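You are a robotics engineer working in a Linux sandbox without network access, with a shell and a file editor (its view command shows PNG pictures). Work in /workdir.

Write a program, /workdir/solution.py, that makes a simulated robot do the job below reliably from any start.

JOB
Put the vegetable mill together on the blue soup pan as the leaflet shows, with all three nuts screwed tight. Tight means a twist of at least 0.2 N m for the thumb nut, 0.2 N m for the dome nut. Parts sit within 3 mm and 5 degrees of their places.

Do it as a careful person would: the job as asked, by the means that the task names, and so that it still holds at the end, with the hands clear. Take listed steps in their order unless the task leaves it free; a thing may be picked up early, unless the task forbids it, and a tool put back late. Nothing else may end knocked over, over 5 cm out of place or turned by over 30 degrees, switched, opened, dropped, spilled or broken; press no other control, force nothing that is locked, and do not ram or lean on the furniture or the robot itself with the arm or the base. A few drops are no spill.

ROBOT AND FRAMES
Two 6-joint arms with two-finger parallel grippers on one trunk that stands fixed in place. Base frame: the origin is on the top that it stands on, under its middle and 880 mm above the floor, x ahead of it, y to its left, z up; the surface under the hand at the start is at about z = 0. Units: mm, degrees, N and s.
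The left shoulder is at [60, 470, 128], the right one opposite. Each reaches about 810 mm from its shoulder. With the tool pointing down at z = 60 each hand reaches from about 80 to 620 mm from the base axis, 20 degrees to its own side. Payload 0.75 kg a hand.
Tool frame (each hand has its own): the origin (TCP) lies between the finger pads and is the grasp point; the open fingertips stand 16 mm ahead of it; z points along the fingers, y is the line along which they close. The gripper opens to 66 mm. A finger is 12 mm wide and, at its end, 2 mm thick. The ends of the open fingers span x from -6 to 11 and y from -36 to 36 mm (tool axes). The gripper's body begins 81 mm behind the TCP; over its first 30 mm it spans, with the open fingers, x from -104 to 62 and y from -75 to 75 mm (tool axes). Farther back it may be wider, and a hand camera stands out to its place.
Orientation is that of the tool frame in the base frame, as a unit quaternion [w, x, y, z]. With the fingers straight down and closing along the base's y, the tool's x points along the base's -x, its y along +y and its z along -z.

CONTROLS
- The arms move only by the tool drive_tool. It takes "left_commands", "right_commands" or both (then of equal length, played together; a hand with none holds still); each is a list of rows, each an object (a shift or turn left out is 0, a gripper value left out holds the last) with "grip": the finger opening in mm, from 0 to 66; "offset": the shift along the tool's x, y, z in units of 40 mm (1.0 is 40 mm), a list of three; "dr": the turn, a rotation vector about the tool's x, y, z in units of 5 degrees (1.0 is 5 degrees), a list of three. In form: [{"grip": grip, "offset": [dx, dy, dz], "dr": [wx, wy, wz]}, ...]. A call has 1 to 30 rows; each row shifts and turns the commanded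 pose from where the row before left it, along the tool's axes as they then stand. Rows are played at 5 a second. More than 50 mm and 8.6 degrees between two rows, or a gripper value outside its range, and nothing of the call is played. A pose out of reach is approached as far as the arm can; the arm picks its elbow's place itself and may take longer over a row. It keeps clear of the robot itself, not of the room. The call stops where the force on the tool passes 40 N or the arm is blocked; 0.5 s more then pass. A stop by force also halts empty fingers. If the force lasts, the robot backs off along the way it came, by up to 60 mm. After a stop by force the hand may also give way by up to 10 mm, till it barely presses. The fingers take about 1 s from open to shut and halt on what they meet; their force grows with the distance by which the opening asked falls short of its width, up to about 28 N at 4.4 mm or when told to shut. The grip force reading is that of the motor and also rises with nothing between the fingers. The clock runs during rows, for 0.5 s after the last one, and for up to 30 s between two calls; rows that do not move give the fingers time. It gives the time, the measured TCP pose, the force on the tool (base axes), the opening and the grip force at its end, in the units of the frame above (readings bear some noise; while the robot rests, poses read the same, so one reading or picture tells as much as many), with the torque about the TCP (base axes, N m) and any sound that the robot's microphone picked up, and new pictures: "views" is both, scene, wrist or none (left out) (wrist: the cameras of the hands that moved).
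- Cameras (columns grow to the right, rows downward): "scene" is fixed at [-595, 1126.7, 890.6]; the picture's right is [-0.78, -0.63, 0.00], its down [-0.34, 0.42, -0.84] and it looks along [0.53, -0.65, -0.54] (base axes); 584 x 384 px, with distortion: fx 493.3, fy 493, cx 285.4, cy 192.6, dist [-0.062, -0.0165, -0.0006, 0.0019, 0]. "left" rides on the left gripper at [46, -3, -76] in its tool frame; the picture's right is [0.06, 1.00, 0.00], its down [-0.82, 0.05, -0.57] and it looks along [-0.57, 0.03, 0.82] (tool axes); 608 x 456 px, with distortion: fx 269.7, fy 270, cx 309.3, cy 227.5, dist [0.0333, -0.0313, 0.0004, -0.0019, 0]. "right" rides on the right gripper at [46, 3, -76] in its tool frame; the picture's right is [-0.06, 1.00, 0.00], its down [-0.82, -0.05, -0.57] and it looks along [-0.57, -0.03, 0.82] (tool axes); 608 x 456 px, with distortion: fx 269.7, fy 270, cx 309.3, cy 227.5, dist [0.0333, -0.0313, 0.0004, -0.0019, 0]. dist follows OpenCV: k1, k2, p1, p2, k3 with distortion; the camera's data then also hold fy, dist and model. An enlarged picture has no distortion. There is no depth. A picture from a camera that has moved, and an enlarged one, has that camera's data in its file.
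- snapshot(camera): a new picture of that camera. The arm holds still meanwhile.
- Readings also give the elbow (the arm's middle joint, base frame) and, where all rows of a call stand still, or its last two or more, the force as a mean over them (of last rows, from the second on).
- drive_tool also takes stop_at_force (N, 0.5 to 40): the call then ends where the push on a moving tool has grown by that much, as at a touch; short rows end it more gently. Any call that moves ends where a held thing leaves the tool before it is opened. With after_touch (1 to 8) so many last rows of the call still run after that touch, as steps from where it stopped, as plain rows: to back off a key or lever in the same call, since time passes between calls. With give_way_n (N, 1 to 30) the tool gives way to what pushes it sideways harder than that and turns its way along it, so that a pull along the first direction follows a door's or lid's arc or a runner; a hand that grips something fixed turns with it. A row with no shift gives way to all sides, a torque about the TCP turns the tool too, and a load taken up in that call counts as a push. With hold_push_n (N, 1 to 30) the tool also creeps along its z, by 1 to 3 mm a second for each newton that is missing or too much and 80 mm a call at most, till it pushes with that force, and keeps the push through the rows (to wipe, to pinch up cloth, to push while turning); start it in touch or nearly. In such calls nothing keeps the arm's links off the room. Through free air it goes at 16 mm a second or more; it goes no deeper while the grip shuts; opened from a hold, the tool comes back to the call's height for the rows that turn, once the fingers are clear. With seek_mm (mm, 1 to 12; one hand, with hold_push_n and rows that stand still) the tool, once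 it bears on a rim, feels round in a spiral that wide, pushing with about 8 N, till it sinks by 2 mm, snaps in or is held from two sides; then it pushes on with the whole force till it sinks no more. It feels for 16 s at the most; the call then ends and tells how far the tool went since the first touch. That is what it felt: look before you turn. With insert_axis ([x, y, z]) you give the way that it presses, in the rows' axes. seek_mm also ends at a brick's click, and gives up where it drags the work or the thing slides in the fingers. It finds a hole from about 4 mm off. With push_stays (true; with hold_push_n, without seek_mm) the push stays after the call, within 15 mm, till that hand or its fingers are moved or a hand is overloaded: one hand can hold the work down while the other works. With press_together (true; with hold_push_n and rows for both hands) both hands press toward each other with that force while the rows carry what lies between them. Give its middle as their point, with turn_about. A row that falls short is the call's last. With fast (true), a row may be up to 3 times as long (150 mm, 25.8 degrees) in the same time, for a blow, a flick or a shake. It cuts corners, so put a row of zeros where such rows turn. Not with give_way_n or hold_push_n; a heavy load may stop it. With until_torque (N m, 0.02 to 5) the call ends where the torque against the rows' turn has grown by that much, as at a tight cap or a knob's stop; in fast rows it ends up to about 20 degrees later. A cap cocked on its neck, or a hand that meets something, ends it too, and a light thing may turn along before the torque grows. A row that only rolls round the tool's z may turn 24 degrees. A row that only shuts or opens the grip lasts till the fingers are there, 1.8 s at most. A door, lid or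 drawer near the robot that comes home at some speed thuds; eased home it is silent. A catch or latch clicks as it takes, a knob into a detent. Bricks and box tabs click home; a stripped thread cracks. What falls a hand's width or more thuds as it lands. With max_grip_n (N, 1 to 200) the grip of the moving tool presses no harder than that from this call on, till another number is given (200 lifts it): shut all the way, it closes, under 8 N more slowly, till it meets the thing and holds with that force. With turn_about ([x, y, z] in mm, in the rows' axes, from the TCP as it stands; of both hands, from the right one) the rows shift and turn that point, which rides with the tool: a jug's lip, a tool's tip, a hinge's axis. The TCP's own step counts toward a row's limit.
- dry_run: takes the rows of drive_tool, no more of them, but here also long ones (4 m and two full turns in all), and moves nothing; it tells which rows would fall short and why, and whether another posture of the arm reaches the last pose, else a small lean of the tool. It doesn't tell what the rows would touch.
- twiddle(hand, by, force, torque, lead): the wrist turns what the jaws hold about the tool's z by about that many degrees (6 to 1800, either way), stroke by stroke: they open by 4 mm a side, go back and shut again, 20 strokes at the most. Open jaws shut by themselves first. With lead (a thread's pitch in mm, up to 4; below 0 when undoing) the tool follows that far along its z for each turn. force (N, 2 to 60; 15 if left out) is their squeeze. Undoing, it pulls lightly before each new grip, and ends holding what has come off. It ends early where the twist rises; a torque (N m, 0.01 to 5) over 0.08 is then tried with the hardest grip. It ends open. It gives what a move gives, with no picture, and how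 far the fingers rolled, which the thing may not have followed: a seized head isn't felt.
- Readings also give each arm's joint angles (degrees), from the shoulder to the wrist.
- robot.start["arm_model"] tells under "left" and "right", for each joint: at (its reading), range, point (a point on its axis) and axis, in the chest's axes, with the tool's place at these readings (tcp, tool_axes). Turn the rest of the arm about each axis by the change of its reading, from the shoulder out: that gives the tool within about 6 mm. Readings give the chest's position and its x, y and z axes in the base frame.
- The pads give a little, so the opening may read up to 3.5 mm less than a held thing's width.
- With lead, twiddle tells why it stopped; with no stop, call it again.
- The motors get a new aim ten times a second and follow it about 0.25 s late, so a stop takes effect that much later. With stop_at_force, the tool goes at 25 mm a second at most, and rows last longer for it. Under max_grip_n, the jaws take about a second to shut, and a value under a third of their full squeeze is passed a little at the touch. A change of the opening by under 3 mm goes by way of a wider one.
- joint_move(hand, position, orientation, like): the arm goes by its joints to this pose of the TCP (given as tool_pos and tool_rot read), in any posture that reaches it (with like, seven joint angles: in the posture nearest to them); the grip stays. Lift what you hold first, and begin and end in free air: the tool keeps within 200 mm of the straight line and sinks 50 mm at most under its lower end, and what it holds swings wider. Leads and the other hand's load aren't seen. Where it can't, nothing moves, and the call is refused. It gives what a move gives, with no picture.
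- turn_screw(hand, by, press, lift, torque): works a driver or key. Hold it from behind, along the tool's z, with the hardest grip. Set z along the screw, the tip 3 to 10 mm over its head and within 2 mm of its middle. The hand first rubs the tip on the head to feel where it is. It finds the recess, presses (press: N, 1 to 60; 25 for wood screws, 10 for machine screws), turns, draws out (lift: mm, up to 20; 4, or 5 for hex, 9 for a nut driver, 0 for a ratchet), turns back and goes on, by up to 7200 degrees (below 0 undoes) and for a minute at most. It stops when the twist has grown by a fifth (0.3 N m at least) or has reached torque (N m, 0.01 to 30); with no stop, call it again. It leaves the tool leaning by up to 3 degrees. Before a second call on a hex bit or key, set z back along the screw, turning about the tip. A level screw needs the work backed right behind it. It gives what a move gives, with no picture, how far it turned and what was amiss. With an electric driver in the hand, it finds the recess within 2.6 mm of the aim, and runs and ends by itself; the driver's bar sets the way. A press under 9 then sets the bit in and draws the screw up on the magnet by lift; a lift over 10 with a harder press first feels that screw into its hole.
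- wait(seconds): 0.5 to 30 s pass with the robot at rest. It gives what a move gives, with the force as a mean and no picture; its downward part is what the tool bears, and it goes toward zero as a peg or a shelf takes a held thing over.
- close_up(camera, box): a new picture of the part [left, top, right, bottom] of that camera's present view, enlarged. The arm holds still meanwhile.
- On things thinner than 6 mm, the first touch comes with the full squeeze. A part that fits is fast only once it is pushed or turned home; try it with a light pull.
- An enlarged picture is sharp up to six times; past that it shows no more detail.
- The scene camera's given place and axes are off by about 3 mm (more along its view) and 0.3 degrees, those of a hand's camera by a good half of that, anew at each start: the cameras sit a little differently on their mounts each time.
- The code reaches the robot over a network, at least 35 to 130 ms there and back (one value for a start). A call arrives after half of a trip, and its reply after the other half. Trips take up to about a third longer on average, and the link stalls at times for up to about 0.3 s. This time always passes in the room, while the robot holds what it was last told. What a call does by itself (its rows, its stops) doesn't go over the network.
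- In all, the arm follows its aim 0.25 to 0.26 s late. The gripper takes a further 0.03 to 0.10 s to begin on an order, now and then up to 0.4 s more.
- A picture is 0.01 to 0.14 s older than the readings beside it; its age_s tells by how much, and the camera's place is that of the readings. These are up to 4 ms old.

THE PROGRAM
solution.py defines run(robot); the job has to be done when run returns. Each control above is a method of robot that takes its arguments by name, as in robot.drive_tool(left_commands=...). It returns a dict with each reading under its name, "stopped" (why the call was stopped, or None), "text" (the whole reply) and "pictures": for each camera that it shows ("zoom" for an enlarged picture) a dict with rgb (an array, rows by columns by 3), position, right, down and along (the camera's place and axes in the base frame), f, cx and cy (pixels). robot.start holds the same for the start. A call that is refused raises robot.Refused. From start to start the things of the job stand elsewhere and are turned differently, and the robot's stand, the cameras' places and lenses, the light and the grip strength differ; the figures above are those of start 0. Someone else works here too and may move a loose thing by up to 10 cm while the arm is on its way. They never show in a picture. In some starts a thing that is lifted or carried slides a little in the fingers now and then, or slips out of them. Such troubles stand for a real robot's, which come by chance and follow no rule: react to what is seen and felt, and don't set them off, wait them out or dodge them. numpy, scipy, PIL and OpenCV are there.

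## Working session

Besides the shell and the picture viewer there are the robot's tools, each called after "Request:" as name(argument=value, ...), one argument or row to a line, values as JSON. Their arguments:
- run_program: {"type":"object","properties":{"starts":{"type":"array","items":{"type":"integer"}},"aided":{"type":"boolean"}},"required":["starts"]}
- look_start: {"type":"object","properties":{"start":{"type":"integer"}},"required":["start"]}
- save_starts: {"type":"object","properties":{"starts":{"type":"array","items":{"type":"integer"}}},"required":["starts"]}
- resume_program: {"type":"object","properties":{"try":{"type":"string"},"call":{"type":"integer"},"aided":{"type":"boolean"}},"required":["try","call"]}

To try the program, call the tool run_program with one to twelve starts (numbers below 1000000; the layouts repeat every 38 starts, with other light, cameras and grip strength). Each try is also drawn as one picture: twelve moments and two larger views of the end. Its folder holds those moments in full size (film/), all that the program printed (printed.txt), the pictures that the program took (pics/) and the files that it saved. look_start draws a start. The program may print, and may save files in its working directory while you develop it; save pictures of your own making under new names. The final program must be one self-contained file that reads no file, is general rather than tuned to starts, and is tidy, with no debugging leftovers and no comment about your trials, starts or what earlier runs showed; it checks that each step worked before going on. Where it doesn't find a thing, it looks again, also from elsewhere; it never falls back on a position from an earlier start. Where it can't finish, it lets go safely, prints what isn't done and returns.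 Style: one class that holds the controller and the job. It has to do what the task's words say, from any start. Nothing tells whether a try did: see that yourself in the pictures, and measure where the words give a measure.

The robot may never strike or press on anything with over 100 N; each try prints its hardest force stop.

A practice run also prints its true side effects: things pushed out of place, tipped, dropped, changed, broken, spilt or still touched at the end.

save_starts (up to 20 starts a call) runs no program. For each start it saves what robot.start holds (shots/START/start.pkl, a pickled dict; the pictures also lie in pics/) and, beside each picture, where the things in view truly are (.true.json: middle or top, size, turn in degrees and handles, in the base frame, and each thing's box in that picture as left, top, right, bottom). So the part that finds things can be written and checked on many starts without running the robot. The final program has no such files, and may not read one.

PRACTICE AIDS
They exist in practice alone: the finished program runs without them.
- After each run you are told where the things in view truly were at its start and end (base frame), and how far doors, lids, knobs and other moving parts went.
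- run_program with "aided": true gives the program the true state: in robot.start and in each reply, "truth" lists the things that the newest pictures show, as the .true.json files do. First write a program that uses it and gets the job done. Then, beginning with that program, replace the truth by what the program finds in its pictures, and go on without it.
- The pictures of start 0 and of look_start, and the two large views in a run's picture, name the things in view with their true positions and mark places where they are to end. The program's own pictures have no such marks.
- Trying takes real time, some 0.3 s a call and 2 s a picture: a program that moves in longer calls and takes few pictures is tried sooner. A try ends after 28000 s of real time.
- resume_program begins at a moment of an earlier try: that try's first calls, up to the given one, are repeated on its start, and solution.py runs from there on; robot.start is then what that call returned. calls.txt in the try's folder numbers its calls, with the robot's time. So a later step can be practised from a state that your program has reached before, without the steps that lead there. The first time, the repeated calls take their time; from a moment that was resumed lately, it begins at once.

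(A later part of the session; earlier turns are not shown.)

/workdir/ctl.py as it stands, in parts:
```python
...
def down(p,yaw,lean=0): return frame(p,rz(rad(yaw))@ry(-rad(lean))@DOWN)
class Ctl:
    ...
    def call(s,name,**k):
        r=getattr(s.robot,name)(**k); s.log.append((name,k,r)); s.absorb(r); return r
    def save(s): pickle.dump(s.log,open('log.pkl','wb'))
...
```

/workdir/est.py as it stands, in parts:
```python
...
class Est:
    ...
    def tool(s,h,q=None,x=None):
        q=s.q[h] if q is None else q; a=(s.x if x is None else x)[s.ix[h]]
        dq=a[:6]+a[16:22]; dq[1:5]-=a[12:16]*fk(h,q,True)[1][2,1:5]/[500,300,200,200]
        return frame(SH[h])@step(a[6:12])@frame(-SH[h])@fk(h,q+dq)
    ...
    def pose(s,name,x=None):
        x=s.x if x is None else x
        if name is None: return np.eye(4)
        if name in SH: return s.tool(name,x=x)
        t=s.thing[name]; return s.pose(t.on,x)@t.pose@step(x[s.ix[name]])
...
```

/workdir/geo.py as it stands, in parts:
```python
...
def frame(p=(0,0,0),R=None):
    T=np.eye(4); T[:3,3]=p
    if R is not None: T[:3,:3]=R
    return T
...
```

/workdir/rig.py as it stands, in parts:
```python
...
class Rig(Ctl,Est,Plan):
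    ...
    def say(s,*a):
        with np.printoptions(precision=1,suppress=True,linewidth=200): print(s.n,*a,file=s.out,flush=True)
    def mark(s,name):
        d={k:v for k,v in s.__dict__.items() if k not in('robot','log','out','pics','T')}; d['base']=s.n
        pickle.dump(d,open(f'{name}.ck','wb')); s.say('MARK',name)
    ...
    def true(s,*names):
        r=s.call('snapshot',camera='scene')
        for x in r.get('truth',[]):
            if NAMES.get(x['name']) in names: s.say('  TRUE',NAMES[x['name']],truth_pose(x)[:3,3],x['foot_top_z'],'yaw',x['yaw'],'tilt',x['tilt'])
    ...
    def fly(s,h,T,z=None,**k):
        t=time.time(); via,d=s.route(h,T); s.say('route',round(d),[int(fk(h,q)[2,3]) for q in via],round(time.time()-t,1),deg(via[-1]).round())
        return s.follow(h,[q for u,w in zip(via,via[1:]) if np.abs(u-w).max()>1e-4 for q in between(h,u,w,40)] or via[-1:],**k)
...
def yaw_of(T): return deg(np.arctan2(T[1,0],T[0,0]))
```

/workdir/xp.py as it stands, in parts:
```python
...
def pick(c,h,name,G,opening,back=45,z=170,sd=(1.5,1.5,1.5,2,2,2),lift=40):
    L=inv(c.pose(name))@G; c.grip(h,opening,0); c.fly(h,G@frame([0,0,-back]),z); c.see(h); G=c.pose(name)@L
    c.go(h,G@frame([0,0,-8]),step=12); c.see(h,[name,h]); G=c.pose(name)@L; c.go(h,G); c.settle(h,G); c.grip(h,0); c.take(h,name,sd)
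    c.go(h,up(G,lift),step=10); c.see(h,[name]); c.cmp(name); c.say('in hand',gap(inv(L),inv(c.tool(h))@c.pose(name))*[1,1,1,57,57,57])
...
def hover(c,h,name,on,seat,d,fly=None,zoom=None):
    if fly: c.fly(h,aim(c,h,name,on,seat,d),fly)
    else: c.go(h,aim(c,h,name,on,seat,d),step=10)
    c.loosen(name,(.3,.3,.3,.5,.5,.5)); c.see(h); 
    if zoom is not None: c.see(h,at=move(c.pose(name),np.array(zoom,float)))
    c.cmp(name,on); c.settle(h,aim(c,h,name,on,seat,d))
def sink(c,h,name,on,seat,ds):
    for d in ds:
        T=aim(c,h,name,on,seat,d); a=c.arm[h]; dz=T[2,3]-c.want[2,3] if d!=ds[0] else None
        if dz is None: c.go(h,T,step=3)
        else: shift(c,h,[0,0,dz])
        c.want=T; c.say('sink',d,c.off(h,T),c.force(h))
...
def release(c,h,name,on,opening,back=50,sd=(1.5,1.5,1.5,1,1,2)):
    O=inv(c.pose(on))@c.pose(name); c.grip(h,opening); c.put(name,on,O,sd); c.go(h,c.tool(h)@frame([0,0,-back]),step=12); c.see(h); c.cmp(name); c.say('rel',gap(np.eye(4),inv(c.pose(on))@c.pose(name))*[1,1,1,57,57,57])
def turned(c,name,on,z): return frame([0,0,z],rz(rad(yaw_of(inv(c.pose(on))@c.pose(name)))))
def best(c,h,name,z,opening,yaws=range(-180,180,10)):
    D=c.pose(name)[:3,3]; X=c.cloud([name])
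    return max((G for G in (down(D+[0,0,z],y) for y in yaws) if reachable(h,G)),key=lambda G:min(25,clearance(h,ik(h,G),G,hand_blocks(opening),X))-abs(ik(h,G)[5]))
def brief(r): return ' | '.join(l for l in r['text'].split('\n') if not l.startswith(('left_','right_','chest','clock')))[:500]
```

```bash
cd /workdir; cat plan.py rig.py xp.py ov.py lay.py; cat runs/020_start0/out.txt
```

```text
from est import *
from ctl import LO,HI
BODY=[box(-30,30,-75,75,-110,-81,0),box(30,64,-12,12,-97,-73,0),box(-104,-30,-24,24,-140,-81,0),box(-35,35,-35,35,-235,-110,0)]
def outline(name):
    X=np.vstack(model(name,P,np.array([900,300,400.]))[0])[:,:3]; X=X[np.isfinite(X).all(1)]
    extra={'pan':[ring(85,z) for z in (0,30,60)],'bowl':[ring(62+.6*(z-12),z) for z in (25,40,55)],'paddle':[ring(30,25,16),ring(56,25,40)],'crank':[ring(8,50,8,(66,0))],
           'leaflet':[seg([x,0,0],[x,163,261],14) for x in range(-210,211,30)]+[seg([x,0,0],[x,193,0],12) for x in (-210,210)]}.get(name,[])
    X=np.vstack([X]+[e[:,:3] for e in extra]); return X[np.unique(np.floor(X/7),axis=0,return_index=True)[1]]
OUTLINE={n:outline(n) for n in THINGS}
def planes(blocks):
    n=max(map(len,blocks)); return np.array([np.vstack([B,np.repeat(B[:1],n-len(B),0)]) for B in blocks])
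def hand_blocks(opening):
    B=[]
    for sg in (1,-1):
        B.append(hull(np.array([(x,sg*(opening/2+y),z) for z,xs,t in ((16,(-4,9),2.5),(-45,(-22,27),25),(-81,(-22,22),28)) for x in xs for y in (0,t)])))
    return B+BODY
def clearance(h,q,T,blocks,X):
    Y=(X-T[:3,3])@T[:3,:3]; Y=Y[np.linalg.norm(Y,axis=1)<330]; d=99.
    for B in blocks:
        if len(Y): d=min(d,(Y@B[:,:3].T-B[:,3]).max(1).min())
    elbow=SH[h]+rz(q[0])@ry(q[1]+CR)[:,2]*UP
    for a,b,r in ((T[:3,3]-TOOL*T[:3,2],elbow,36),(elbow,SH[h],45)):
        u=b-a; t=np.clip((X-a)@u/(u@u),0,1); d=min(d,np.linalg.norm(X-a-t[:,None]*u,axis=1).min()-r)
    return d
def reachable(h,T,margin=2):
    q=ik(h,T); return np.linalg.norm(T[:3,3]-TOOL*T[:3,2]-SH[h])<598 and (q>LO+rad(margin)).all() and (q<HI-rad(margin)).all()
def raised(h,q,z):
    T=fk(h,q); w=T[:3,3]-TOOL*T[:3,2]-SH[h]; u=w.copy(); u[2]+=max(0,z-T[2,3])
    u[:2]*=min(1,np.sqrt(max(max(585,np.linalg.norm(w))**2-u[2]**2,1e4))/np.hypot(*u[:2]))
    return np.clip(ik(h,frame(T[:3,3]+u-w,T[:3,:3])),LO,HI)
def between(h,a,b,mm=20):
    n=int(np.ceil(max(1e-9,(np.abs(b-a)*[550,550,400,250,250,120]).max()/mm)))
    return [a+(b-a)*t for t in np.arange(1,n+1)/n]
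class Plan:
    def cloud(s,skip=()):
        X=[move(s.pose(m),OUTLINE[m]) for m in s.thing if m not in skip and s.chain(m)[-1] not in SH]
        if 'board' in s.thing:
            x=s.pose('board')[0,3]
            X+=[np.array([(x+(185 if z<110 else 215),y,z) for y in range(-450,900,30) for z in range(20,300,30)])]
        return np.vstack(X)
    def blocks(s,h):
        B=hand_blocks(s.r[h+'_opening'])
        for m,t in s.thing.items():
            if t.on==h:
                X=OUTLINE[m]; b=box(*np.c_[X.min(0),X.max(0)].ravel(),0); T=inv(s.tool(h))@s.pose(m); n=b[:,:3]@T[:3,:3].T
                B.append(np.c_[n,b[:,3]+n@T[:3,3]])
        return B
    def route(s,h,goal):
        X=s.cloud(); B=s.blocks(h); a=s.q[h]; b=ik(h,s.reading(h,goal)); room=lambda q: clearance(h,q,s.tool(h,q),B,X)
        need=min(25,room(a)-2,room(b)-2); za,zb=fk(h,a)[2,3],fk(h,b)[2,3]; best=(-1e9,None)
        for z in [0,*np.arange(min(za,zb)+25,420,25)]:
            for mid in (0,1):
                via=[a,raised(h,a,z),raised(h,b,z),b]
                if mid: via.insert(2,raised(h,(via[1]+via[2])/2,z+90))
                path=[q for u,w in zip(via,via[1:]) for q in between(h,u,w)]; d=1e9
                for q in path[::-1]:
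                    d=min(d,room(q))
                    if d<best[0]: break
                if d>best[0]: best=(d,via)
                if d>=need: return via,d
        return best[1],best[0]
import os,time
os.environ.setdefault('OMP_NUM_THREADS','1')
from ctl import *
from plan import *
from PIL import Image
class Rig(Ctl,Est,Plan):
    def __init__(s,robot,ck=None):
        Ctl.__init__(s,robot); s.tr={}; s.base=0; os.makedirs('o',exist_ok=True)
        if ck:
            s.__dict__.update(pickle.load(open(f'/workdir/ck/{ck}.pkl','rb'))); s.absorb(robot.start)
            if 'leaflet' not in s.ix: s.ix['leaflet']=np.arange(6)+len(s.x); s.x=np.pad(s.x,(0,6)); s.P=np.pad(s.P,(0,6)); s.put('leaflet',None,start_truth(0)['leaflet'],(5,5,1,1,1,2))
        else: s.init_est(robot.start)
    @property
    def n(s): return s.base+len(s.log)-1
    def say(s,*a):
        with np.printoptions(precision=1,suppress=True,linewidth=200): print(s.n,*a,file=s.out,flush=True)
    def mark(s,name):
        d={k:v for k,v in s.__dict__.items() if k not in('robot','log','out','pics','T')}; d['base']=s.n
        pickle.dump(d,open(f'{name}.ck','wb')); s.say('MARK',name)
    def absorb(s,r):
        Ctl.absorb(s,r)
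        if hasattr(s,'ix') and 'left_tool_pos' in r:
            for h in SH: s.moved(h,s.arm[h].q)
    def true(s,*names):
        r=s.call('snapshot',camera='scene')
        for x in r.get('truth',[]):
            if NAMES.get(x['name']) in names: s.say('  TRUE',NAMES[x['name']],truth_pose(x)[:3,3],x['foot_top_z'],'yaw',x['yaw'],'tilt',x['tilt'])
    def see(s,h,names=None,at=None,mag=2.5,first=False):
        if at is None: r=s.call('snapshot',camera=h); pic=r['pictures'][h]
        else:
            v=View(s.pics[h]); u=v.project(np.array(at,float),s.eye(h)); half=np.array([v.W,v.H])/2/mag; u=np.clip(u,half,[v.W,v.H]-half)
            r=s.call('close_up',camera=h,box=[int(x) for x in (*(u-half),*(u+half))]); pic=r['pictures']['zoom']
        v=s.view(h,pic); T0=s.eye(h)
        if names is None: names=sorted(s.thing,key=lambda m:-len(s.edges(v,m)(inv(T0)@s.pose(m))))
        if first: s.fit(v,names[0],keep=False)
        for m in names: s.fit(v,m)
        r['est']={m:s.pose(m) for m in s.thing}; r['eye']=s.eye(h); r['on']={m:t.on for m,t in s.thing.items()}; r['opening']=s.r[h+'_opening']; r['hand']=h
        Image.fromarray(overlay(v)).save(f'o/{s.n:03}.png')
        s.say('see',h[0],(s.tool(h)@inv(s.tool(h))@s.eye(h)@inv(s.mount[h]))[:3,3]-(T0@inv(s.mount[h]))[:3,3],' '.join(f'{m}:{f.quality:.2f}/{f.sigma:.1f}' for m,f in v.fits.items() if f))
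        s.last_truth=r.get('truth',[]); return v
    def cmp(s,*names):
        for x in s.last_truth:
            n=NAMES.get(x['name'])
            for m in names:
                if m and m.rstrip('12')==n:
                    O=truth_pose(x); E=s.pose(m)
                    if np.linalg.norm(O[:3,3]-E[:3,3])<40: s.say('  cmp',m,'true',O[:3,3],x['yaw'],x['tilt'],'est',E[:3,3],round(deg(np.arctan2(E[1,0],E[0,0])),1),round(deg(np.arccos(min(1,E[2,2]))),1))
    def go(s,h,T,**k): return s.line(h,s.reading(h,T),**k)
    def fly(s,h,T,z=None,**k):
        t=time.time(); via,d=s.route(h,T); s.say('route',round(d),[int(fk(h,q)[2,3]) for q in via],round(time.time()-t,1),deg(via[-1]).round())
        return s.follow(h,[q for u,w in zip(via,via[1:]) if np.abs(u-w).max()>1e-4 for q in between(h,u,w,40)] or via[-1:],**k)
    def off(s,h,T):
        A=s.tool(h); return np.r_[A[:3,3]-T[:3,3],deg(log(A[:3,:3]@T[:3,:3].T))]
    def settle(s,h,T,tol=.7,n=4):
        for i in range(n):
            e=s.off(h,T)
            if np.hypot(*e[:2])<tol and abs(e[2])<1.5*tol and np.abs(e[3:]).max()<.5: break
            s.go(h,T)
        s.say('settle',i,s.off(h,T))
    def grip(s,h,w,n=1,**k):
        r=s.call('drive_tool',**{h+'_commands':[{'grip':w}]+[{}]*n},**k); s.say('grip',w,r[h+'_opening'],r[h+'_grasp_force']); return r
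    def take(s,h,name,sd=(1.5,1.5,1.5,2,2,2)): s.put(name,h,inv(s.tool(h))@s.pose(name),sd)
    def force(s,h): return np.array(s.r[h+'_contact_force'])
    def seed(s,st,sd=(.5,.5,.3,.1,.1,.5)):
        for n,O in start_truth(st).items(): s.put(n,None,O,sd)
def up(T,d):
    U=T.copy(); U[2,3]+=d; return U
def yaw_of(T): return deg(np.arctan2(T[1,0],T[0,0]))
from rig import *
def wall(a,depth,sg=1):
    s=rad(30.4); return frame(R=rz(rad(a)))@frame([96.5-depth*np.sin(s),0,70-depth*np.cos(s)],ry(s)@rz(sg*np.pi/2)@DOWN)
def az(h,p): return deg(np.arctan2(p[1]-SH[h][1],p[0]-SH[h][0]))
def pick(c,h,name,G,opening,back=45,z=170,sd=(1.5,1.5,1.5,2,2,2),lift=40):
    L=inv(c.pose(name))@G; c.grip(h,opening,0); c.fly(h,G@frame([0,0,-back]),z); c.see(h); G=c.pose(name)@L
    c.go(h,G@frame([0,0,-8]),step=12); c.see(h,[name,h]); G=c.pose(name)@L; c.go(h,G); c.settle(h,G); c.grip(h,0); c.take(h,name,sd)
    c.go(h,up(G,lift),step=10); c.see(h,[name]); c.cmp(name); c.say('in hand',gap(inv(L),inv(c.tool(h))@c.pose(name))*[1,1,1,57,57,57])
def aim(c,h,name,on,seat,d): return up(c.pose(on)@seat,d)@inv(c.pose(name))@c.tool(h)
def hover(c,h,name,on,seat,d,fly=None,zoom=None):
    if fly: c.fly(h,aim(c,h,name,on,seat,d),fly)
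    else: c.go(h,aim(c,h,name,on,seat,d),step=10)
    c.loosen(name,(.3,.3,.3,.5,.5,.5)); c.see(h); 
    if zoom is not None: c.see(h,at=move(c.pose(name),np.array(zoom,float)))
    c.cmp(name,on); c.settle(h,aim(c,h,name,on,seat,d))
def sink(c,h,name,on,seat,ds):
    for d in ds:
        T=aim(c,h,name,on,seat,d); a=c.arm[h]; dz=T[2,3]-c.want[2,3] if d!=ds[0] else None
        if dz is None: c.go(h,T,step=3)
        else: shift(c,h,[0,0,dz])
        c.want=T; c.say('sink',d,c.off(h,T),c.force(h))
def shift(c,h,d,**k):
    a=c.arm[h]; n=int(np.ceil(np.linalg.norm(d)/3)); q=ik(h,a.cmd); dq=np.linalg.solve(a.J,np.r_[d,0,0,0])
    return c.send(h,[q+dq*t for t in np.arange(1,n+1)/n],**k)
def release(c,h,name,on,opening,back=50,sd=(1.5,1.5,1.5,1,1,2)):
    O=inv(c.pose(on))@c.pose(name); c.grip(h,opening); c.put(name,on,O,sd); c.go(h,c.tool(h)@frame([0,0,-back]),step=12); c.see(h); c.cmp(name); c.say('rel',gap(np.eye(4),inv(c.pose(on))@c.pose(name))*[1,1,1,57,57,57])
def turned(c,name,on,z): return frame([0,0,z],rz(rad(yaw_of(inv(c.pose(on))@c.pose(name)))))
def best(c,h,name,z,opening,yaws=range(-180,180,10)):
    D=c.pose(name)[:3,3]; X=c.cloud([name])
    return max((G for G in (down(D+[0,0,z],y) for y in yaws) if reachable(h,G)),key=lambda G:min(25,clearance(h,ik(h,G),G,hand_blocks(opening),X))-abs(ik(h,G)[5]))
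def brief(r): return ' | '.join(l for l in r['text'].split('\n') if not l.startswith(('left_','right_','chest','clock')))[:500]
import sys,glob,numpy as np
from PIL import Image
from sheet import sheet
d=sorted(glob.glob(f'/workdir/runs/{sys.argv[1]}*'))[-1]; ims=[]
for n in sys.argv[4:]:
    f=(glob.glob(f'{d}/o/{int(n):03}.png')+glob.glob(f'{d}/{int(n):03}.png')+glob.glob(f'{d}/pics/{int(n):03}_*.png'))[0] if n.isdigit() else glob.glob(f'{d}/pics/{n}*.png')[0]
    ims.append((n,np.array(Image.open(f).convert('RGB'))))
sheet(ims,'/workdir/v/s1.png',int(sys.argv[2]),int(sys.argv[3]))
from parts import *
import json
def things(st):
    th={}
    for c in ('scene','left','right'):
        for x in json.load(open(f'/workdir/shots/{st%38}/pics/000_{c}.true.json'))['things']: th[x['name'],tuple(x['centre'])]=x
    return list(th.values())
254 route 19 [210, 210, 260, 260] 0.0 [-46. -29. 111.   1.  99. -44.]
256 grip 44 43.5 0.2
256 route 22 [265, 265, 266, 176, 76] 0.2 [42. 32. 72. -2. 77. -1.]
258 see r [-0.  -0.5 -0.8] nut1:0.87/0.7 nut2:0.73/0.5 board:0.67/1.8
260 see r [-0.2 -0.4 -0.5] nut1:0.83/0.7 right:0.79/1.8
265 settle 3 [-0.2  0.9  1.4 -0.2  0.2 -0. ]
266 grip 0 25.8 27.9
268 see r [ 0. -0. -0.] nut1:0.78/0.8
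268   cmp nut1 true [ 426. -139.   43.] 91.0 0 est [ 427.  -139.8   43.4] 90.2 0.4
268 in hand [-0.1 -0.  -1.4 -0.1 -0.3  0.1]
268 route 11 [67, 67, 153, 63, 38] 0.1 [76. 45. 56. -2. 80. -1.]
270 see r [1.2 1.1 2.2] nut1:0.76/0.6 board:0.50/2.2 pan:0.94/1.8
270   cmp nut1 true [189.  62.  15.] 125.0 1 est [190.5  63.9  19. ] 125.2 1.4
274 settle 3 [ 0.2 -1.1 -1.9 -0.   0.3 -0.2]
275 sink 3 [-0.6  1.1  6.2  0.4 -0.3 -0.2] [-0.9 -1.5  1.9]
276 sink 0 [-0.8  2.4  8.   0.6 -0.4 -0.2] [-0.2  1.7  3. ]
277 sink -3 [-0.7  2.8  7.8  0.7 -0.3 -0.2] [1.  2.2 3.1]
278 grip 44 43.9 0.0
280 see r [ 0.2 -0.3 -0.7] nut1:0.82/1.4 board:0.54/1.4 pan:0.94/3.4
280   cmp nut1 true [189.  62.   0.] 125.0 0 est [190.3  62.4   1.7] 125.2 0.5
280 rel [190.3  62.4   1.7  -0.   -0.6 124.6]
281 grip 44 43.9 0.0
281 route 21 [71, 96, 96, 77] 0.1 [ 46.  25.  84.  -1.  72. -46.]
283 see r [-0.1 -1.2 -0. ] board:0.66/3.0 nut2:0.78/1.6 dome:0.57/2.6 pan:0.45/2.3
285 see r [ 0.  -0.2 -0.4] nut2:0.74/0.6 right:0.83/0.8
286 settle 0 [ 0.5  0.4 -0.7  0.2  0.2 -0.2]
287 grip 0 25.8 27.9
289 see r [-0.  0. -0.] nut2:0.78/0.7
289   cmp nut2 true [ 379. -138.   49.] 91.0 1 est [ 379.2 -138.4   49.7] 91.1 0.8
289 in hand [-0.5 -0.2  2.2 -0.2  0.2  0.8]
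289 route 14 [70, 70, 90, 33, 33] 0.0 [75. 33. 80. -1. 68. -3.]
291 see r [ 1.2 -0.8  0.7] nut1:0.90/1.3 nut2:0.77/0.3 board:0.41/2.7
291   cmp nut2 true [186.   1.  16.] 76.0 0 est [188.    1.   18.4] 76.0 0.4
295 settle 3 [ 0.6  0.1  0.6  0.2 -0.2 -0.1]
296 sink 3 [-0.7  1.9  4.7  0.6  0.   0.1] [ 0.1 -1.7  1.3]
297 sink 0 [-0.8  1.2  5.1  0.4  0.2  0.2] [0.5 0.6 2.2]
298 sink -3 [-0.8  2.2  6.2  0.6  0.   0.2] [0.4 2.7 2.9]
299 grip 44 43.9 0.0
301 see r [ 0.  -0.3  0.1] nut1:0.86/0.5 nut2:0.78/1.0 board:0.47/0.9 pan:0.92/3.0
301   cmp nut2 true [188.   2.   0.] 76.0 0 est [189.5   2.9   1.8] 75.9 0.5
301 rel [189.5   2.9   1.8   0.4  -0.3  75.5]
302 grip 44 43.9 0.0
302 route 34 [70, 70, 74, 74] 0.0 [ 62.  12. 105.  -1.  64.  59.]
304 see r [-0.2  0.4 -0.4] board:0.72/0.9 dome:0.67/1.8 nut2:0.41/1.4 leaflet:0.11/0.6
306 see r [-0.6  0.1 -0.3] dome:0.69/1.5 right:0.83/1.2
311 settle 3 [ 0.2  1.4  0.1  0.2 -0.1  0.2]
312 grip 0 24.5 27.7
314 see r [-0. -0.  0.] dome:0.79/2.7
314   cmp dome true [ 241. -135.   47.] -35.0 2 est [ 241.4 -136.    45.6] -36.0 3.1
314 in hand [ 0.5 -0.2 -1.1  0.5 -2.7  0. ]
314 route 22 [69, 69, 62, 37] 0.1 [82. 44. 58. -0. 81.  4.]
316 see r [ 0.  -0.5  0.4] nut2:0.78/0.7 dome:0.73/0.5 board:0.49/1.3
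316   cmp dome true [131.  59.  12.] 40.0 3 est [132.6  59.7  12.4] 39.7 0.4
319 settle 3 [-0.6 -0.2  0.7 -0.5  0.   0.1]
320 sink 3 [-0.9  2.   3.8  0.7 -0.1 -0. ] [0.5 2.9 2.9]
321 sink 0 [-0.9  2.4  3.8  0.7 -0.2 -0.1] [1.  3.1 2.7]
322 sink -3 [-0.7  2.3  4.3  0.8 -0.1 -0.1] [0.7 2.2 2.8]
323 grip 44 44.5 0.1
325 see r [-0.4 -0.5  0.3] dome:0.70/1.3 nut2:0.80/0.8 board:0.51/0.7 nut1:0.92/1.0 pan:0.88/0.3
325   cmp dome true [128.  61.   0.] 40.0 0 est [129.4  62.3   0.5] 39.4 1.9
325 rel [129.4  62.3   0.5   1.5  -1.2  39.3]
326 grip 40 40.5 0.1
326 route 26 [70, 70, 66, 66] 0.0 [ 87.  17. 100.  -2.  65. -41.]
328 see r [-0.3 -1.3  0.2] nut2:0.89/1.0 crank:0.64/3.6
329 STOP None ["right hand out of reach, approached as far as the arm can: row 2 (row 2: the arm would meet the robot's body; short by 7.0 mm and 0.0 degrees)"]
330 see r [-0.2 -0.3 -0.9] crank:0.70/1.6 right:0.82/1.0
331 STOP None ["right hand out of reach, approached as far as the arm can: row 1 (row 1: the arm would meet the robot's body; short by 20.0 mm and 1.0 degrees)"]
332 STOP None ["right hand out of reach, approached as far as the arm can: row 1 (row 1: the arm would meet the robot's body; short by 17.0 mm and 1.0 degrees)"]
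333 STOP None ["right hand out of reach, approached as far as the arm can: row 1 (row 1: the arm would meet the robot's body; short by 16.0 mm and 1.0 degrees)"]
334 STOP None ["right hand out of reach, approached as far as the arm can: row 1 (row 1: the arm would meet the robot's body; short by 19.0 mm and 1.0 degrees)"]
335 STOP None ["right hand out of reach, approached as far as the arm can: row 1 (row 1: the arm would meet the robot's body; short by 19.0 mm and 1.0 degrees)"]
335 settle 3 [-1.8 -0.8 33.2  0.9 -0.3  0.1]
336 grip 0 0.0 19.4
338 see r [0. 0. 0.] crank:0.83/2.7
338   cmp crank true [ 68.9 -43.7   0. ] -55.0 0 est [ 68.9 -42.8   4.5] -55.2 1.3
338 in hand [ -1.2  -0.3 -35.1   0.1   1.3   0.1]
338 route -6 [60, 110, 69, 67] 0.1 [ 85.  65.  11.  -2. 105. -38.]
340 see r [ 0.5 -1.4 -0. ] dome:0.77/2.2 nut1:0.86/0.6 crank:0.15/1.7
344 settle 3 [ -5.8 -37.1 -48.7  -9.6   0.9   0.7]
345 sink 3 [ -5.7 -37.2 -39.7  -9.6   1.1  -0.1] [-1.2 -7.1 24.9]
346 sink 0 [ -5.8 -37.2 -36.8  -9.4   1.1  -0.2] [-1.4 -4.8 26.5]
347 sink -3 [ -5.8 -37.2 -33.8  -9.4   1.1  -0.1] [-2.  -7.5 28.7]
348 grip 44 20.9 0.1
350 see r [ 0.5 -1.1 -0.3] crank:0.46/3.3 nut1:0.89/1.1 dome:0.22/0.9
350 rel [104.   96.4 -39.1  -6.4  -3.5 -59.5]
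350 route -3 [24, 24, 261, 261] 0.0 [ 67. -22. 106.  -1.  97.  64.]
352 grip 44 43.7 0.1
352 route 29 [265, 265, 91, 66] 0.1 [-72.  20.  95.   1.  67. -71.]
354 see l [-0.   0.4  0.3] nut1:0.07/0.2 board:0.78/0.6 nut2:0.73/5.1 dome:0.08/2.0 pan:0.53/3.4 crank:0.64/2.2
356 see l [0. 0. 0.] nut1:0.01/0.1 left:0.77/2.0
357 settle 0 [-0.6 -0.3 -0.5  0.   0.1  0.3]
358 grip 0 0.0 19.7
360 see l [0. 0. 0.] 
360 in hand [-0.1 -0.7  1.3 -0.   0.1 -0.3]
360 route 26 [59, 134, 224, 217, 217] 0.2 [-26.  -4.  96.   1.  88.   5.]
362 see l [-0.1 -0.4 -0.1] bowl:0.77/1.3 bar:0.69/1.8 disc:0.44/2.2 paddle:0.80/4.7 pan:0.42/2.6
362   cmp bowl true [361.3 218.5  73. ] -92.0 0 est [361.5 218.8  73.6] -92.0 0.2
366 settle 3 [ 0.2 -0.   0.1 -0.1  0.2  0.1]
368 see l [ 0.  -0.1 -0.3] bowl:0.83/0.9 bar:0.75/0.8 disc:0.45/1.2 paddle:0.78/4.8 pan:0.50/2.8
369 see l [0.  0.2 0.1] bowl:0.78/1.5 bar:0.83/3.4 nut1:0.44/6.0 disc:0.88/1.7 pan:0.46/3.0 paddle:0.89/2.4
369   cmp bowl true [361.3 218.5  73. ] -92.0 0 est [361.6 218.7  73.6] -92.0 0.1
370 settle 1 [ 0.  -0.1 -0.6  0.1  0.2 -0.2]
370 MARK n0
371 sink 3 [ 0.4  0.2 -1.3 -0.   0.1  0.1] [1.8 0.2 4.1]
372 sink 0 [ 0.2  0.6 -0.9 -0.   0.2  0.2] [ 1.3 -0.8  3.6]
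373 sink -3 [-0.2  1.  -0.9 -0.   0.2  0.2] [2.8 0.  4.5]
374 sink -6 [-0.3  1.   1.3 -0.   0.2  0.2] [ 1.8 -1.3 15.7]
375   TRUE nut [208. 121.   0.] [0.0, 16.0] yaw 138.0 tilt 0
375   TRUE nut [188.   2.   0.] [0.0, 16.0] yaw 76.0 tilt 0
376 stops so far: 1, the hardest at 42 N | fingers rolled: 0.0 | strokes: 0 | stopped: the jaws are shut, and hold nothing [363.4 328.4 182.6] 5.592855379724441 473.7
377   TRUE bowl [361.3 218.5  73. ] [73.0, 167.0] yaw -92.0 tilt 0
377   TRUE nut [208. 121.   0.] [0.0, 16.0] yaw 138.0 tilt 0
377   TRUE nut [188.   2.   0.] [0.0, 16.0] yaw 76.0 tilt 0
378 stops so far: 1, the hardest at 42 N | fingers rolled: 0.0 | strokes: 0 | stopped: the jaws are shut, and hold nothing [363.5 328.3 182.7] 5.585428236318888 475.9
379   TRUE bowl [361.3 218.5  73. ] [73.0, 167.0] yaw -92.0 tilt 0
379   TRUE nut [208. 121.   0.] [0.0, 16.0] yaw 138.0 tilt 0
379   TRUE nut [188.   2.   0.] [0.0, 16.0] yaw 76.0 tilt 0
380 stops so far: 1, the hardest at 42 N | fingers rolled: 0.0 | strokes: 0 | stopped: the jaws are shut, and hold nothing [363.5 328.2 182.8] 5.5707656776057535 478.1
381   TRUE bowl [361.3 218.5  73. ] [73.0, 167.0] yaw -92.0 tilt 0
381   TRUE nut [208. 121.   0.] [0.0, 16.0] yaw 138.0 tilt 0
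381   TRUE nut [188.   2.   0.] [0.0, 16.0] yaw 76.0 tilt 0
```

View /workdir/start0/pics/000_scene.png

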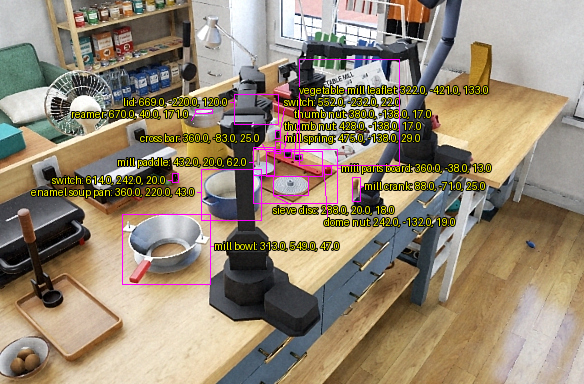

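```bash
cd /workdir; cat > solution.py <<'E'
import sys; sys.path.insert(0,'/workdir')
from xp import *
def run(robot):
    c=Rig(robot,'bar')
    try: job(c)
    finally: c.save()
def job(c):
    c.fly('left',down([200,330,260],0)); h='right'
    for n,p in (('nut1',(200,60,0)),('nut2',(190,0,0)),('dome',(130,40,0))):
        pick(c,h,n,best(c,h,n,21,44),44); seat=frame(p)@turned(c,n,None,0)@frame(R=rz(rad(20-yaw_of(c.tool(h)[:3,:3]@DOWN))))
        hover(c,h,n,None,seat,12,fly=1); sink(c,h,n,None,seat,(3,0,-3)); release(c,h,n,None,44)
    c.mark('t3')
    n='crank'; pick(c,h,n,c.pose(n)@down([66.5,0,42],45),44); seat=frame((130,130,0),rz(rad(60)))
    hover(c,h,n,None,seat,12,fly=1); sink(c,h,n,None,seat,(3,0,-3)); release(c,h,n,None,44)
    c.fly(h,down([200,-200,260],0)); h='left'; c.mark('t4')
    n='nut1'; pick(c,h,n,best(c,h,n,21,44),44); seat=frame([-108,0,94])@turned(c,n,'bowl',0)@frame(R=rz(rad(-30-yaw_of(c.tool(h)[:3,:3]@DOWN))))
    hover(c,h,n,'bowl',seat,30,fly=1); hover(c,h,n,'bowl',seat,10,zoom=(0,0,0)); c.mark('n0'); sink(c,h,n,'bowl',seat,(3,0,-3,-6)); c.true('nut')
    for i in range(3):
        r=c.call('twiddle',hand=h,by=720,lead=1.25,torque=.3); c.say(brief(r),c.tool(h)[:3,3],deg(c.q[h][5]),r['clock']); c.true('nut','bowl')
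E
```

```text
(no output)
```

Request:
resume_program(
  try="018_start0",
  call=254,
  aided=true,
)

```text
start 0: the program crashed; ended at 462 s after 89 calls; force stops 0; side effects: mill crank is still touched; picture: runs/021_start0/film.png
truly, at the start (base frame, mm): enamel soup pan middle [360.0, 220.0, 43.0], turned -90.0 degrees; mill bowl middle [313.0, 549.0, 47.0], turned -154.0 degrees; sieve disc middle [288.0, 20.0, 18.0], turned 90.0 degrees; mill paddle middle [432.0, 20.0, 62.0], turned 90.0 degrees; mill spring middle [475.0, -138.0, 29.0], turned 90.0 degrees; cross bar middle [360.0, -83.0, 25.0], turned 0.0 degrees; mill crank middle [88.0, -71.0, 25.0], turned -55.0 degrees; thumb nut middle [428.0, -138.0, 17.0], turned 90.0 degrees; thumb nut middle [380.0, -138.0, 17.0], turned 90.0 degrees; dome nut middle [242.0, -132.0, 19.0], turned -36.0 degrees; mill parts board middle [360.0, -38.0, 13.0], turned -90.0 degrees; switch middle [552.0, -232.0, 22.0], turned to -7.0 degrees (shut -7.0, open 7.0); vegetable mill leaflet middle [322.0, -421.0, 133.0], turned -96.0 degrees; lid middle [669.0, -220.0, 120.0], turned to -0.0 degrees (shut 0.0, open 88.0); switch middle [614.0, 242.0, 20.0], turned to -7.0 degrees (shut -7.0, open 7.0); reamer middle [670.0, 40.0, 171.0], turned to 0.0 degrees (shut 0.0, open 90.0)
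truly, at the end (base frame, mm): enamel soup pan middle [360.0, 220.0, 43.0], turned -90.0 degrees; mill bowl middle [317.0, 220.0, 120.0], turned -92.0 degrees; sieve disc middle [361.0, 219.0, 85.0], turned 89.0 degrees; mill paddle middle [361.0, 219.0, 131.0], turned 57.0 degrees; cross bar middle [361.0, 219.0, 151.0], turned 88.0 degrees; mill crank middle [131.0, 105.0, 35.0], turned 18.0 degrees; thumb nut middle [199.0, 61.0, 8.0], turned 70.0 degrees; thumb nut middle [191.0, 0.0, 8.0], turned 20.0 degrees; dome nut middle [134.0, -11.0, 10.0], turned 26.0 degrees; third upper bench drawer from the left middle [163.0, 33.0, -126.0], slid to 0.0 (shut 0.0, open 405.0); mill parts board middle [360.0, -38.0, 13.0], turned -90.0 degrees; third lower bench drawer from the left middle [162.0, 33.0, -261.0], slid to -0.0 (shut 0.0, open 405.0); second upper bench drawer from the left middle [162.0, 467.0, -126.0], slid to 0.0 (shut 0.0, open 405.0); second lower bench drawer from the left middle [162.0, 467.0, -261.0], slid to 0.0 (shut 0.0, open 405.0)
truly, parts that move: switch turns from -7 (shut) to 7 (open) degrees: -7 at the start, -7 to -7 on the way, -7 at the end; lid turns from 0 (shut) to 88 (open) degrees: -0 at the start, -0 to -0 on the way, -0 at the end; switch turns from -7 (shut) to 7 (open) degrees: -7 at the start, -7 to -7 on the way, -7 at the end; reamer turns from 0 (shut) to 90 (open) degrees: 0 at the start, 0 to 0 on the way, 0 at the end; switch turns from -7 (shut) to 7 (open) degrees: -7 at the start, -7 to -7 on the way, -7 at the end; second upper bench drawer from the left slides from 0 (shut) to 405 (open) mm: 0 at the start, 0 to 0 on the way, 0 at the end; fourth upper bench drawer from the left slides from 0 (shut) to 405 (open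) mm: 0 at the start, 0 to 0 on the way, 0 at the end; third upper bench drawer from the left slides from 0 (shut) to 405 (open) mm: 0 at the start, 0 to 0 on the way, 0 at the end
Traceback (most recent call last):
  File "solution.py", line 5, in run
    try: job(c)
         ~~~^^^
  File "solution.py", line 14, in job
    hover(c,h,n,None,seat,12,fly=1); sink(c,h,n,None,seat,(3,0,-3)); release(c,h,n,None,44)
                                     ~~~~^^^^^^^^^^^^^^^^^^^^^^^^^^
  File "/workdir/xp.py", line 20, in sink
    else: shift(c,h,[0,0,dz])
          ~~~~~^^^^^^^^^^^^^^
  File "/workdir/xp.py", line 24, in shift
    return c.send(h,[q+dq*t for t in np.arange(1,n+1)/n],**k)
           ~~~~~~^^^^^^^^^^^^^^^^^^^^^^^^^^^^^^^^^^^^^^^^^^^^
  File "/workdir/ctl.py", line 44, in send
    r=s.call('drive_tool',**{h+'_commands':rows[i:i+30]},**(k if i+30>=len(rows) else {}))
  File "/workdir/ctl.py", line 28, in call
    r=getattr(s.robot,name)(**k); s.log.append((name,k,r)); s.absorb(r); return r
Refused: row 1 steps farther than a row can; nothing moved
```

```bash
cd /workdir; tail -n 32 runs/021_start0/out.txt; ls runs/021_start0 runs/021_start0/pics | head -70
```

```text
301 see r [-0.2  0.2 -0.2] board:0.73/0.6 dome:0.64/2.6 nut2:0.82/1.0 leaflet:0.09/0.3
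303 see r [-0.1 -0.1  0.1] dome:0.67/1.1 right:0.83/1.2
306 settle 2 [ 0.3  0.3 -0.  -0.  -0.  -0.1]
307 grip 0 24.7 27.9
309 see r [-0. -0.  0.] dome:0.76/1.8
309   cmp dome true [ 241. -132.   48.] -36.0 1 est [ 242.1 -132.4   46.5] -35.5 2.6
309 in hand [ 1.   0.5  0.8  1.8 -2.5  0.5]
309 route 31 [68, 68, 150, 60, 35] 0.1 [81. 39. 68.  1. 75. 58.]
311 see r [-0.9 -0.1 -0.3] nut1:0.91/1.4 dome:0.76/0.2 board:0.84/2.1
311   cmp dome true [129.  41.  13.] -16.0 3 est [128.8  41.4  12.3] -15.1 0.2
315 settle 3 [-0.6  0.3  1.5 -0.2  0.1  0.2]
316 sink 3 [ 1.9  0.   2.4  0.3 -0.1 -0.2] [-0.4  1.   3.7]
317 sink 0 [ 2.2  0.5  3.8  0.6 -0.2 -0.2] [-1.   3.4  2.3]
318 sink -3 [ 2.   0.1  4.1  0.6 -0.2 -0.2] [0.3 3.7 2.8]
319 grip 44 43.5 0.0
321 see r [-0.  -0.1 -0.7] dome:0.63/1.8 nut1:0.92/1.3 board:0.77/0.8 crank:0.46/1.7
321   cmp dome true [131.  41.   0.] -16.0 0 est [131.   41.7  -0.7] -15.8 1.5
321 rel [131.   41.7  -0.7   1.   -1.2 -15.7]
321 MARK t3
322 grip 44 43.5 0.2
322 route 21 [70, 70, 90, 90] 0.0 [ 83.   8. 106.  -2.  66.  90.]
324 see r [ 0.4 -0.7 -1. ] crank:0.62/1.7 dome:0.60/2.1 board:0.75/3.6 leaflet:0.24/0.0
326 see r [ 0.1 -0.2 -0.3] crank:0.70/0.6 right:0.83/1.2
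327 settle 0 [-0.1  0.4 -0.2 -0.2  0.3 -0.2]
328 grip 0 21.4 27.7
330 see r [ 0. -0.  0.] crank:0.70/0.8
330   cmp crank true [ 69.9 -45.7  36. ] -55.0 1 est [ 69.2 -45.5  37.4] -54.6 0.4
330 in hand [ 0.9  0.5  1.8  0.3 -0.   0.4]
330 route -2 [81, 166, 126, 41] 0.3 [ 82.  68.  11.  -2. 102. -26.]
333 see r [-0.9 -0.8 -0.5] crank:0.13/1.6 nut1:0.71/1.4 dome:0.03/0.8
337 settle 3 [-12.8 -83.  -33.4  -4.4   0.4  -0.6]
342 sink 3 [-13.  -69.7 -25.7  -0.6   0.2   0.5] [ 0.8 -2.3 10.6]
runs/021_start0:
calls.txt
film
film.png
log.pkl
o
out.txt
pics
printed.txt
solution.py
t3.ck

runs/021_start0/pics:
298_scene.json
298_scene.png
302_right.json
302_right.png
304_right.json
304_right.png
313_right.json
313_right.png
315_right.json
315_right.png
325_right.json
325_right.png
329_right.json
329_right.png
331_right.json
331_right.png
335_right.json
335_right.png
337_right.json
337_right.png
344_right.json
344_right.png
348_right.json
348_right.png
350_right.json
350_right.png
356_right.json
356_right.png
358_right.json
358_right.png
369_right.json
369_right.png
372_right.json
372_right.png
374_right.json
374_right.png
378_right.json
378_right.png
381_right.json
381_right.png
```

View /workdir/runs/021_start0/film.png

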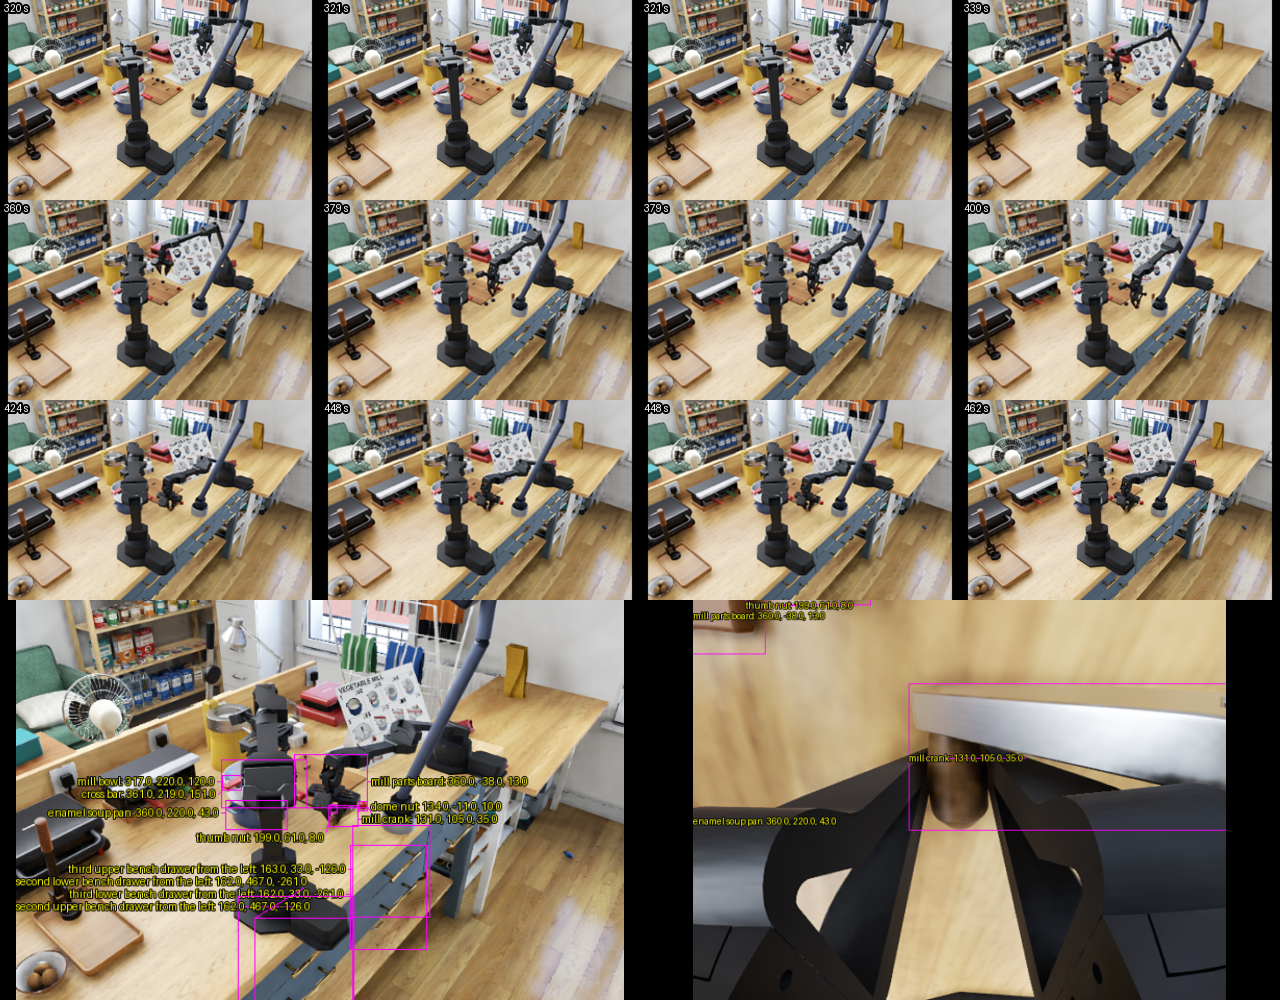

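```bash
cd /workdir; cp runs/021_start0/t3.ck ck/t3.pkl; cat > solution.py <<'E'
import sys; sys.path.insert(0,'/workdir')
from xp import *
def run(robot):
    c=Rig(robot,'t3')
    try: job(c)
    finally: c.save()
def job(c):
    c.fly('right',down([250,-200,260],0)); h='left'
    n='nut1'; pick(c,h,n,best(c,h,n,21,44),44); seat=frame([-108,0,94])@turned(c,n,'bowl',0)@frame(R=rz(rad(-30-yaw_of(c.tool(h)[:3,:3]@DOWN))))
    hover(c,h,n,'bowl',seat,30,fly=1); hover(c,h,n,'bowl',seat,10,zoom=(0,0,0)); c.mark('n0'); sink(c,h,n,'bowl',seat,(3,0,-3,-6)); c.true('nut')
    for i in range(3):
        r=c.call('twiddle',hand=h,by=720,lead=1.25,torque=.3); c.say(brief(r),c.tool(h)[:3,3],deg(c.q[h][5]),r['clock']); c.true('nut','bowl')
E
```

```text
(no output)
```

Request:
resume_program(
  try="021_start0",
  call=321,
  aided=true,
)

```text
start 0: the program ran to its end; ended at 610 s after 32 calls; force stops 0; side effects: none; picture: runs/022_start0/film.png
truly, at the start (base frame, mm): enamel soup pan middle [360.0, 220.0, 43.0], turned -90.0 degrees; mill bowl middle [313.0, 549.0, 47.0], turned -154.0 degrees; sieve disc middle [288.0, 20.0, 18.0], turned 90.0 degrees; mill paddle middle [432.0, 20.0, 62.0], turned 90.0 degrees; mill spring middle [475.0, -138.0, 29.0], turned 90.0 degrees; cross bar middle [360.0, -83.0, 25.0], turned 0.0 degrees; mill crank middle [88.0, -71.0, 25.0], turned -55.0 degrees; thumb nut middle [428.0, -138.0, 17.0], turned 90.0 degrees; thumb nut middle [380.0, -138.0, 17.0], turned 90.0 degrees; dome nut middle [242.0, -132.0, 19.0], turned -36.0 degrees; mill parts board middle [360.0, -38.0, 13.0], turned -90.0 degrees; switch middle [552.0, -232.0, 22.0], turned to -7.0 degrees (shut -7.0, open 7.0); vegetable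 mill leaflet middle [322.0, -421.0, 133.0], turned -96.0 degrees; lid middle [669.0, -220.0, 120.0], turned to -0.0 degrees (shut 0.0, open 88.0); switch middle [614.0, 242.0, 20.0], turned to -7.0 degrees (shut -7.0, open 7.0); reamer middle [670.0, 40.0, 171.0], turned to 0.0 degrees (shut 0.0, open 90.0)
truly, at the end (base frame, mm): enamel soup pan middle [360.0, 220.0, 43.0], turned -90.0 degrees; mill bowl middle [317.0, 223.0, 120.0], turned -92.0 degrees; sieve disc middle [361.0, 221.0, 85.0], turned 90.0 degrees; mill paddle middle [361.0, 221.0, 131.0], turned 57.0 degrees; mill spring middle [360.0, 222.0, 126.0], turned 114.0 degrees; cross bar middle [361.0, 221.0, 151.0], turned 88.0 degrees; mill crank middle [88.0, -71.0, 25.0], turned -55.0 degrees; thumb nut middle [364.0, 329.0, 164.0], turned -108.0 degrees; thumb nut middle [191.0, 0.0, 8.0], turned 20.0 degrees; dome nut middle [133.0, 40.0, 10.0], turned -15.0 degrees; vegetable mill leaflet middle [330.0, -424.0, 133.0], turned -98.0 degrees; switch middle [614.0, 242.0, 20.0], turned to -7.0 degrees (shut -7.0, open 7.0); raclette pan middle [644.0, 314.0, 47.0], turned -90.0 degrees; mill parts board middle [360.0, -38.0, 13.0], turned -90.0 degrees; raclette pan middle [644.0, 426.0, 47.0], turned -90.0 degrees; raclette grill middle [690.0, 370.0, 59.0], turned -90.0 degrees
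truly, parts that move: switch turns from -7 (shut) to 7 (open) degrees: -7 at the start, -7 to -7 on the way, -7 at the end; lid turns from 0 (shut) to 88 (open) degrees: -0 at the start, -0 to -0 on the way, -0 at the end; switch turns from -7 (shut) to 7 (open) degrees: -7 at the start, -7 to -7 on the way, -7 at the end; reamer turns from 0 (shut) to 90 (open) degrees: 0 at the start, 0 to 0 on the way, 0 at the end; switch turns from -7 (shut) to 7 (open) degrees: -7 at the start, -7 to -7 on the way, -7 at the end; second upper bench drawer from the left slides from 0 (shut) to 405 (open) mm: 0 at the start, 0 to 0 on the way, 0 at the end; fourth upper bench drawer from the left slides from 0 (shut) to 405 (open) mm: 0 at the start, 0 to 0 on the way, 0 at the end; third upper bench drawer from the left slides from 0 (shut) to 405 (open) mm: 0 at the start, 0 to 0 on the way, 0 at the end
```

```bash
cd /workdir; cat runs/022_start0/out.txt
```

```text
321 route 31 [67, 67, 261, 261] 0.0 [55. -5. 89. -2. 97. 52.]
323 grip 44 43.5 0.0
323 route 29 [265, 265, 91, 66] 0.1 [-71.  20.  94.   1.  67. -70.]
325 see l [-0.6  0.3  0.4] nut2:0.76/1.3 board:0.80/0.7 nut1:0.77/1.6 pan:0.48/1.4
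327 see l [0.  0.1 0.1] nut1:0.82/0.4 left:0.81/2.1
328 settle 0 [ 0.1 -0.3  0.7  0.   0.   0. ]
329 grip 0 24.1 28.0
331 see l [-0. -0.  0.] nut1:0.75/0.4
331   cmp nut1 true [199.  61.  38.] 69.0 0 est [199.2  61.8  39.4] 69.1 0.3
331 in hand [ 0.2  0.3  0.3  0.3 -0.1 -0.8]
331 route 34 [58, 158, 248, 218, 218] 0.2 [-25.  -4.  96.   1.  88.   6.]
333 see l [-0.1 -0.3  0.1] bowl:0.77/1.6 disc:0.48/2.0 nut1:0.74/0.2 paddle:0.78/4.8 bar:0.81/4.6 pan:0.49/1.8 spring:0.84/0.7
333   cmp bowl true [361.3 218.5  73. ] -92.0 0 est [361.5 218.8  73.7] -91.9 0.1
333   cmp nut1 true [364. 327. 200.] 40.0 0 est [365.  326.2 200.7] 39.7 0.8
337 settle 3 [ 0.8 -0.8  0.6 -0.1 -0.   0.1]
339 see l [-0.  -0.2  0.2] bowl:0.84/1.6 nut1:0.69/0.1 disc:0.49/1.1 paddle:0.84/4.9 pan:0.46/1.3 bar:0.83/1.9
340 see l [-0.1  0.1 -0.2] nut1:0.60/1.0 bowl:0.78/2.6 bar:0.84/1.2 pan:0.45/2.3 disc:0.88/1.4 paddle:0.89/1.9
340   cmp bowl true [361.3 218.5  73. ] -92.0 0 est [361.4 218.8  73.7] -91.9 0.1
340   cmp nut1 true [363. 327. 176.] 40.0 0 est [363.6 326.6 176.5] 39.4 0.1
342 settle 2 [0.5 0.  0.2 0.  0.3 0.2]
342 MARK n0
343 sink 3 [ 0.4 -0.5  2.5  0.1 -0.1 -0.2] [ 5.9 -2.6  3.2]
344 sink 0 [ 0.1 -0.7  2.1  0.1 -0.2 -0.2] [ 5.3 -2.2  3.3]
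345 sink -3 [-0.7 -0.3  1.7  0.  -0.1 -0.1] [ 6.4 -3.3  3.1]
346 sink -6 [-0.3 -0.5  1.8 -0.  -0.3 -0.1] [ 7.  -2.   4.2]
347   TRUE nut [364. 327. 163.] [163.0, 179.0] yaw 40.0 tilt 0
347   TRUE nut [191.   0.   0.] [0.0, 16.0] yaw 20.0 tilt 0
348 fingers rolled: 510.0 | strokes: 4 [365.7 329.4 179.4] 155.54321337245304 490.8
349   TRUE bowl [362.3 220.5  73. ] [73.0, 167.0] yaw -92.0 tilt 0
349   TRUE nut [365. 329. 160.] [160.0, 176.0] yaw -111.0 tilt 0
349   TRUE nut [191.   0.   0.] [0.0, 16.0] yaw 20.0 tilt 0
350 fingers rolled: 720.0 | strokes: 5 [364.4 329.1 179. ] 153.604834244968 554.9
351   TRUE bowl [361.3 221.5  73. ] [73.0, 167.0] yaw -92.0 tilt 0
351   TRUE nut [364. 329. 158.] [158.0, 174.0] yaw -110.0 tilt 0
351   TRUE nut [191.   0.   0.] [0.0, 16.0] yaw 20.0 tilt 0
352 fingers rolled: 720.0 | strokes: 5 [364.2 329.1 179.7] 151.30909827351752 609.4
353   TRUE bowl [361.3 221.5  73. ] [73.0, 167.0] yaw -92.0 tilt 0
353   TRUE nut [364. 329. 156.] [156.0, 172.0] yaw -108.0 tilt 0
353   TRUE nut [191.   0.   0.] [0.0, 16.0] yaw 20.0 tilt 0
```

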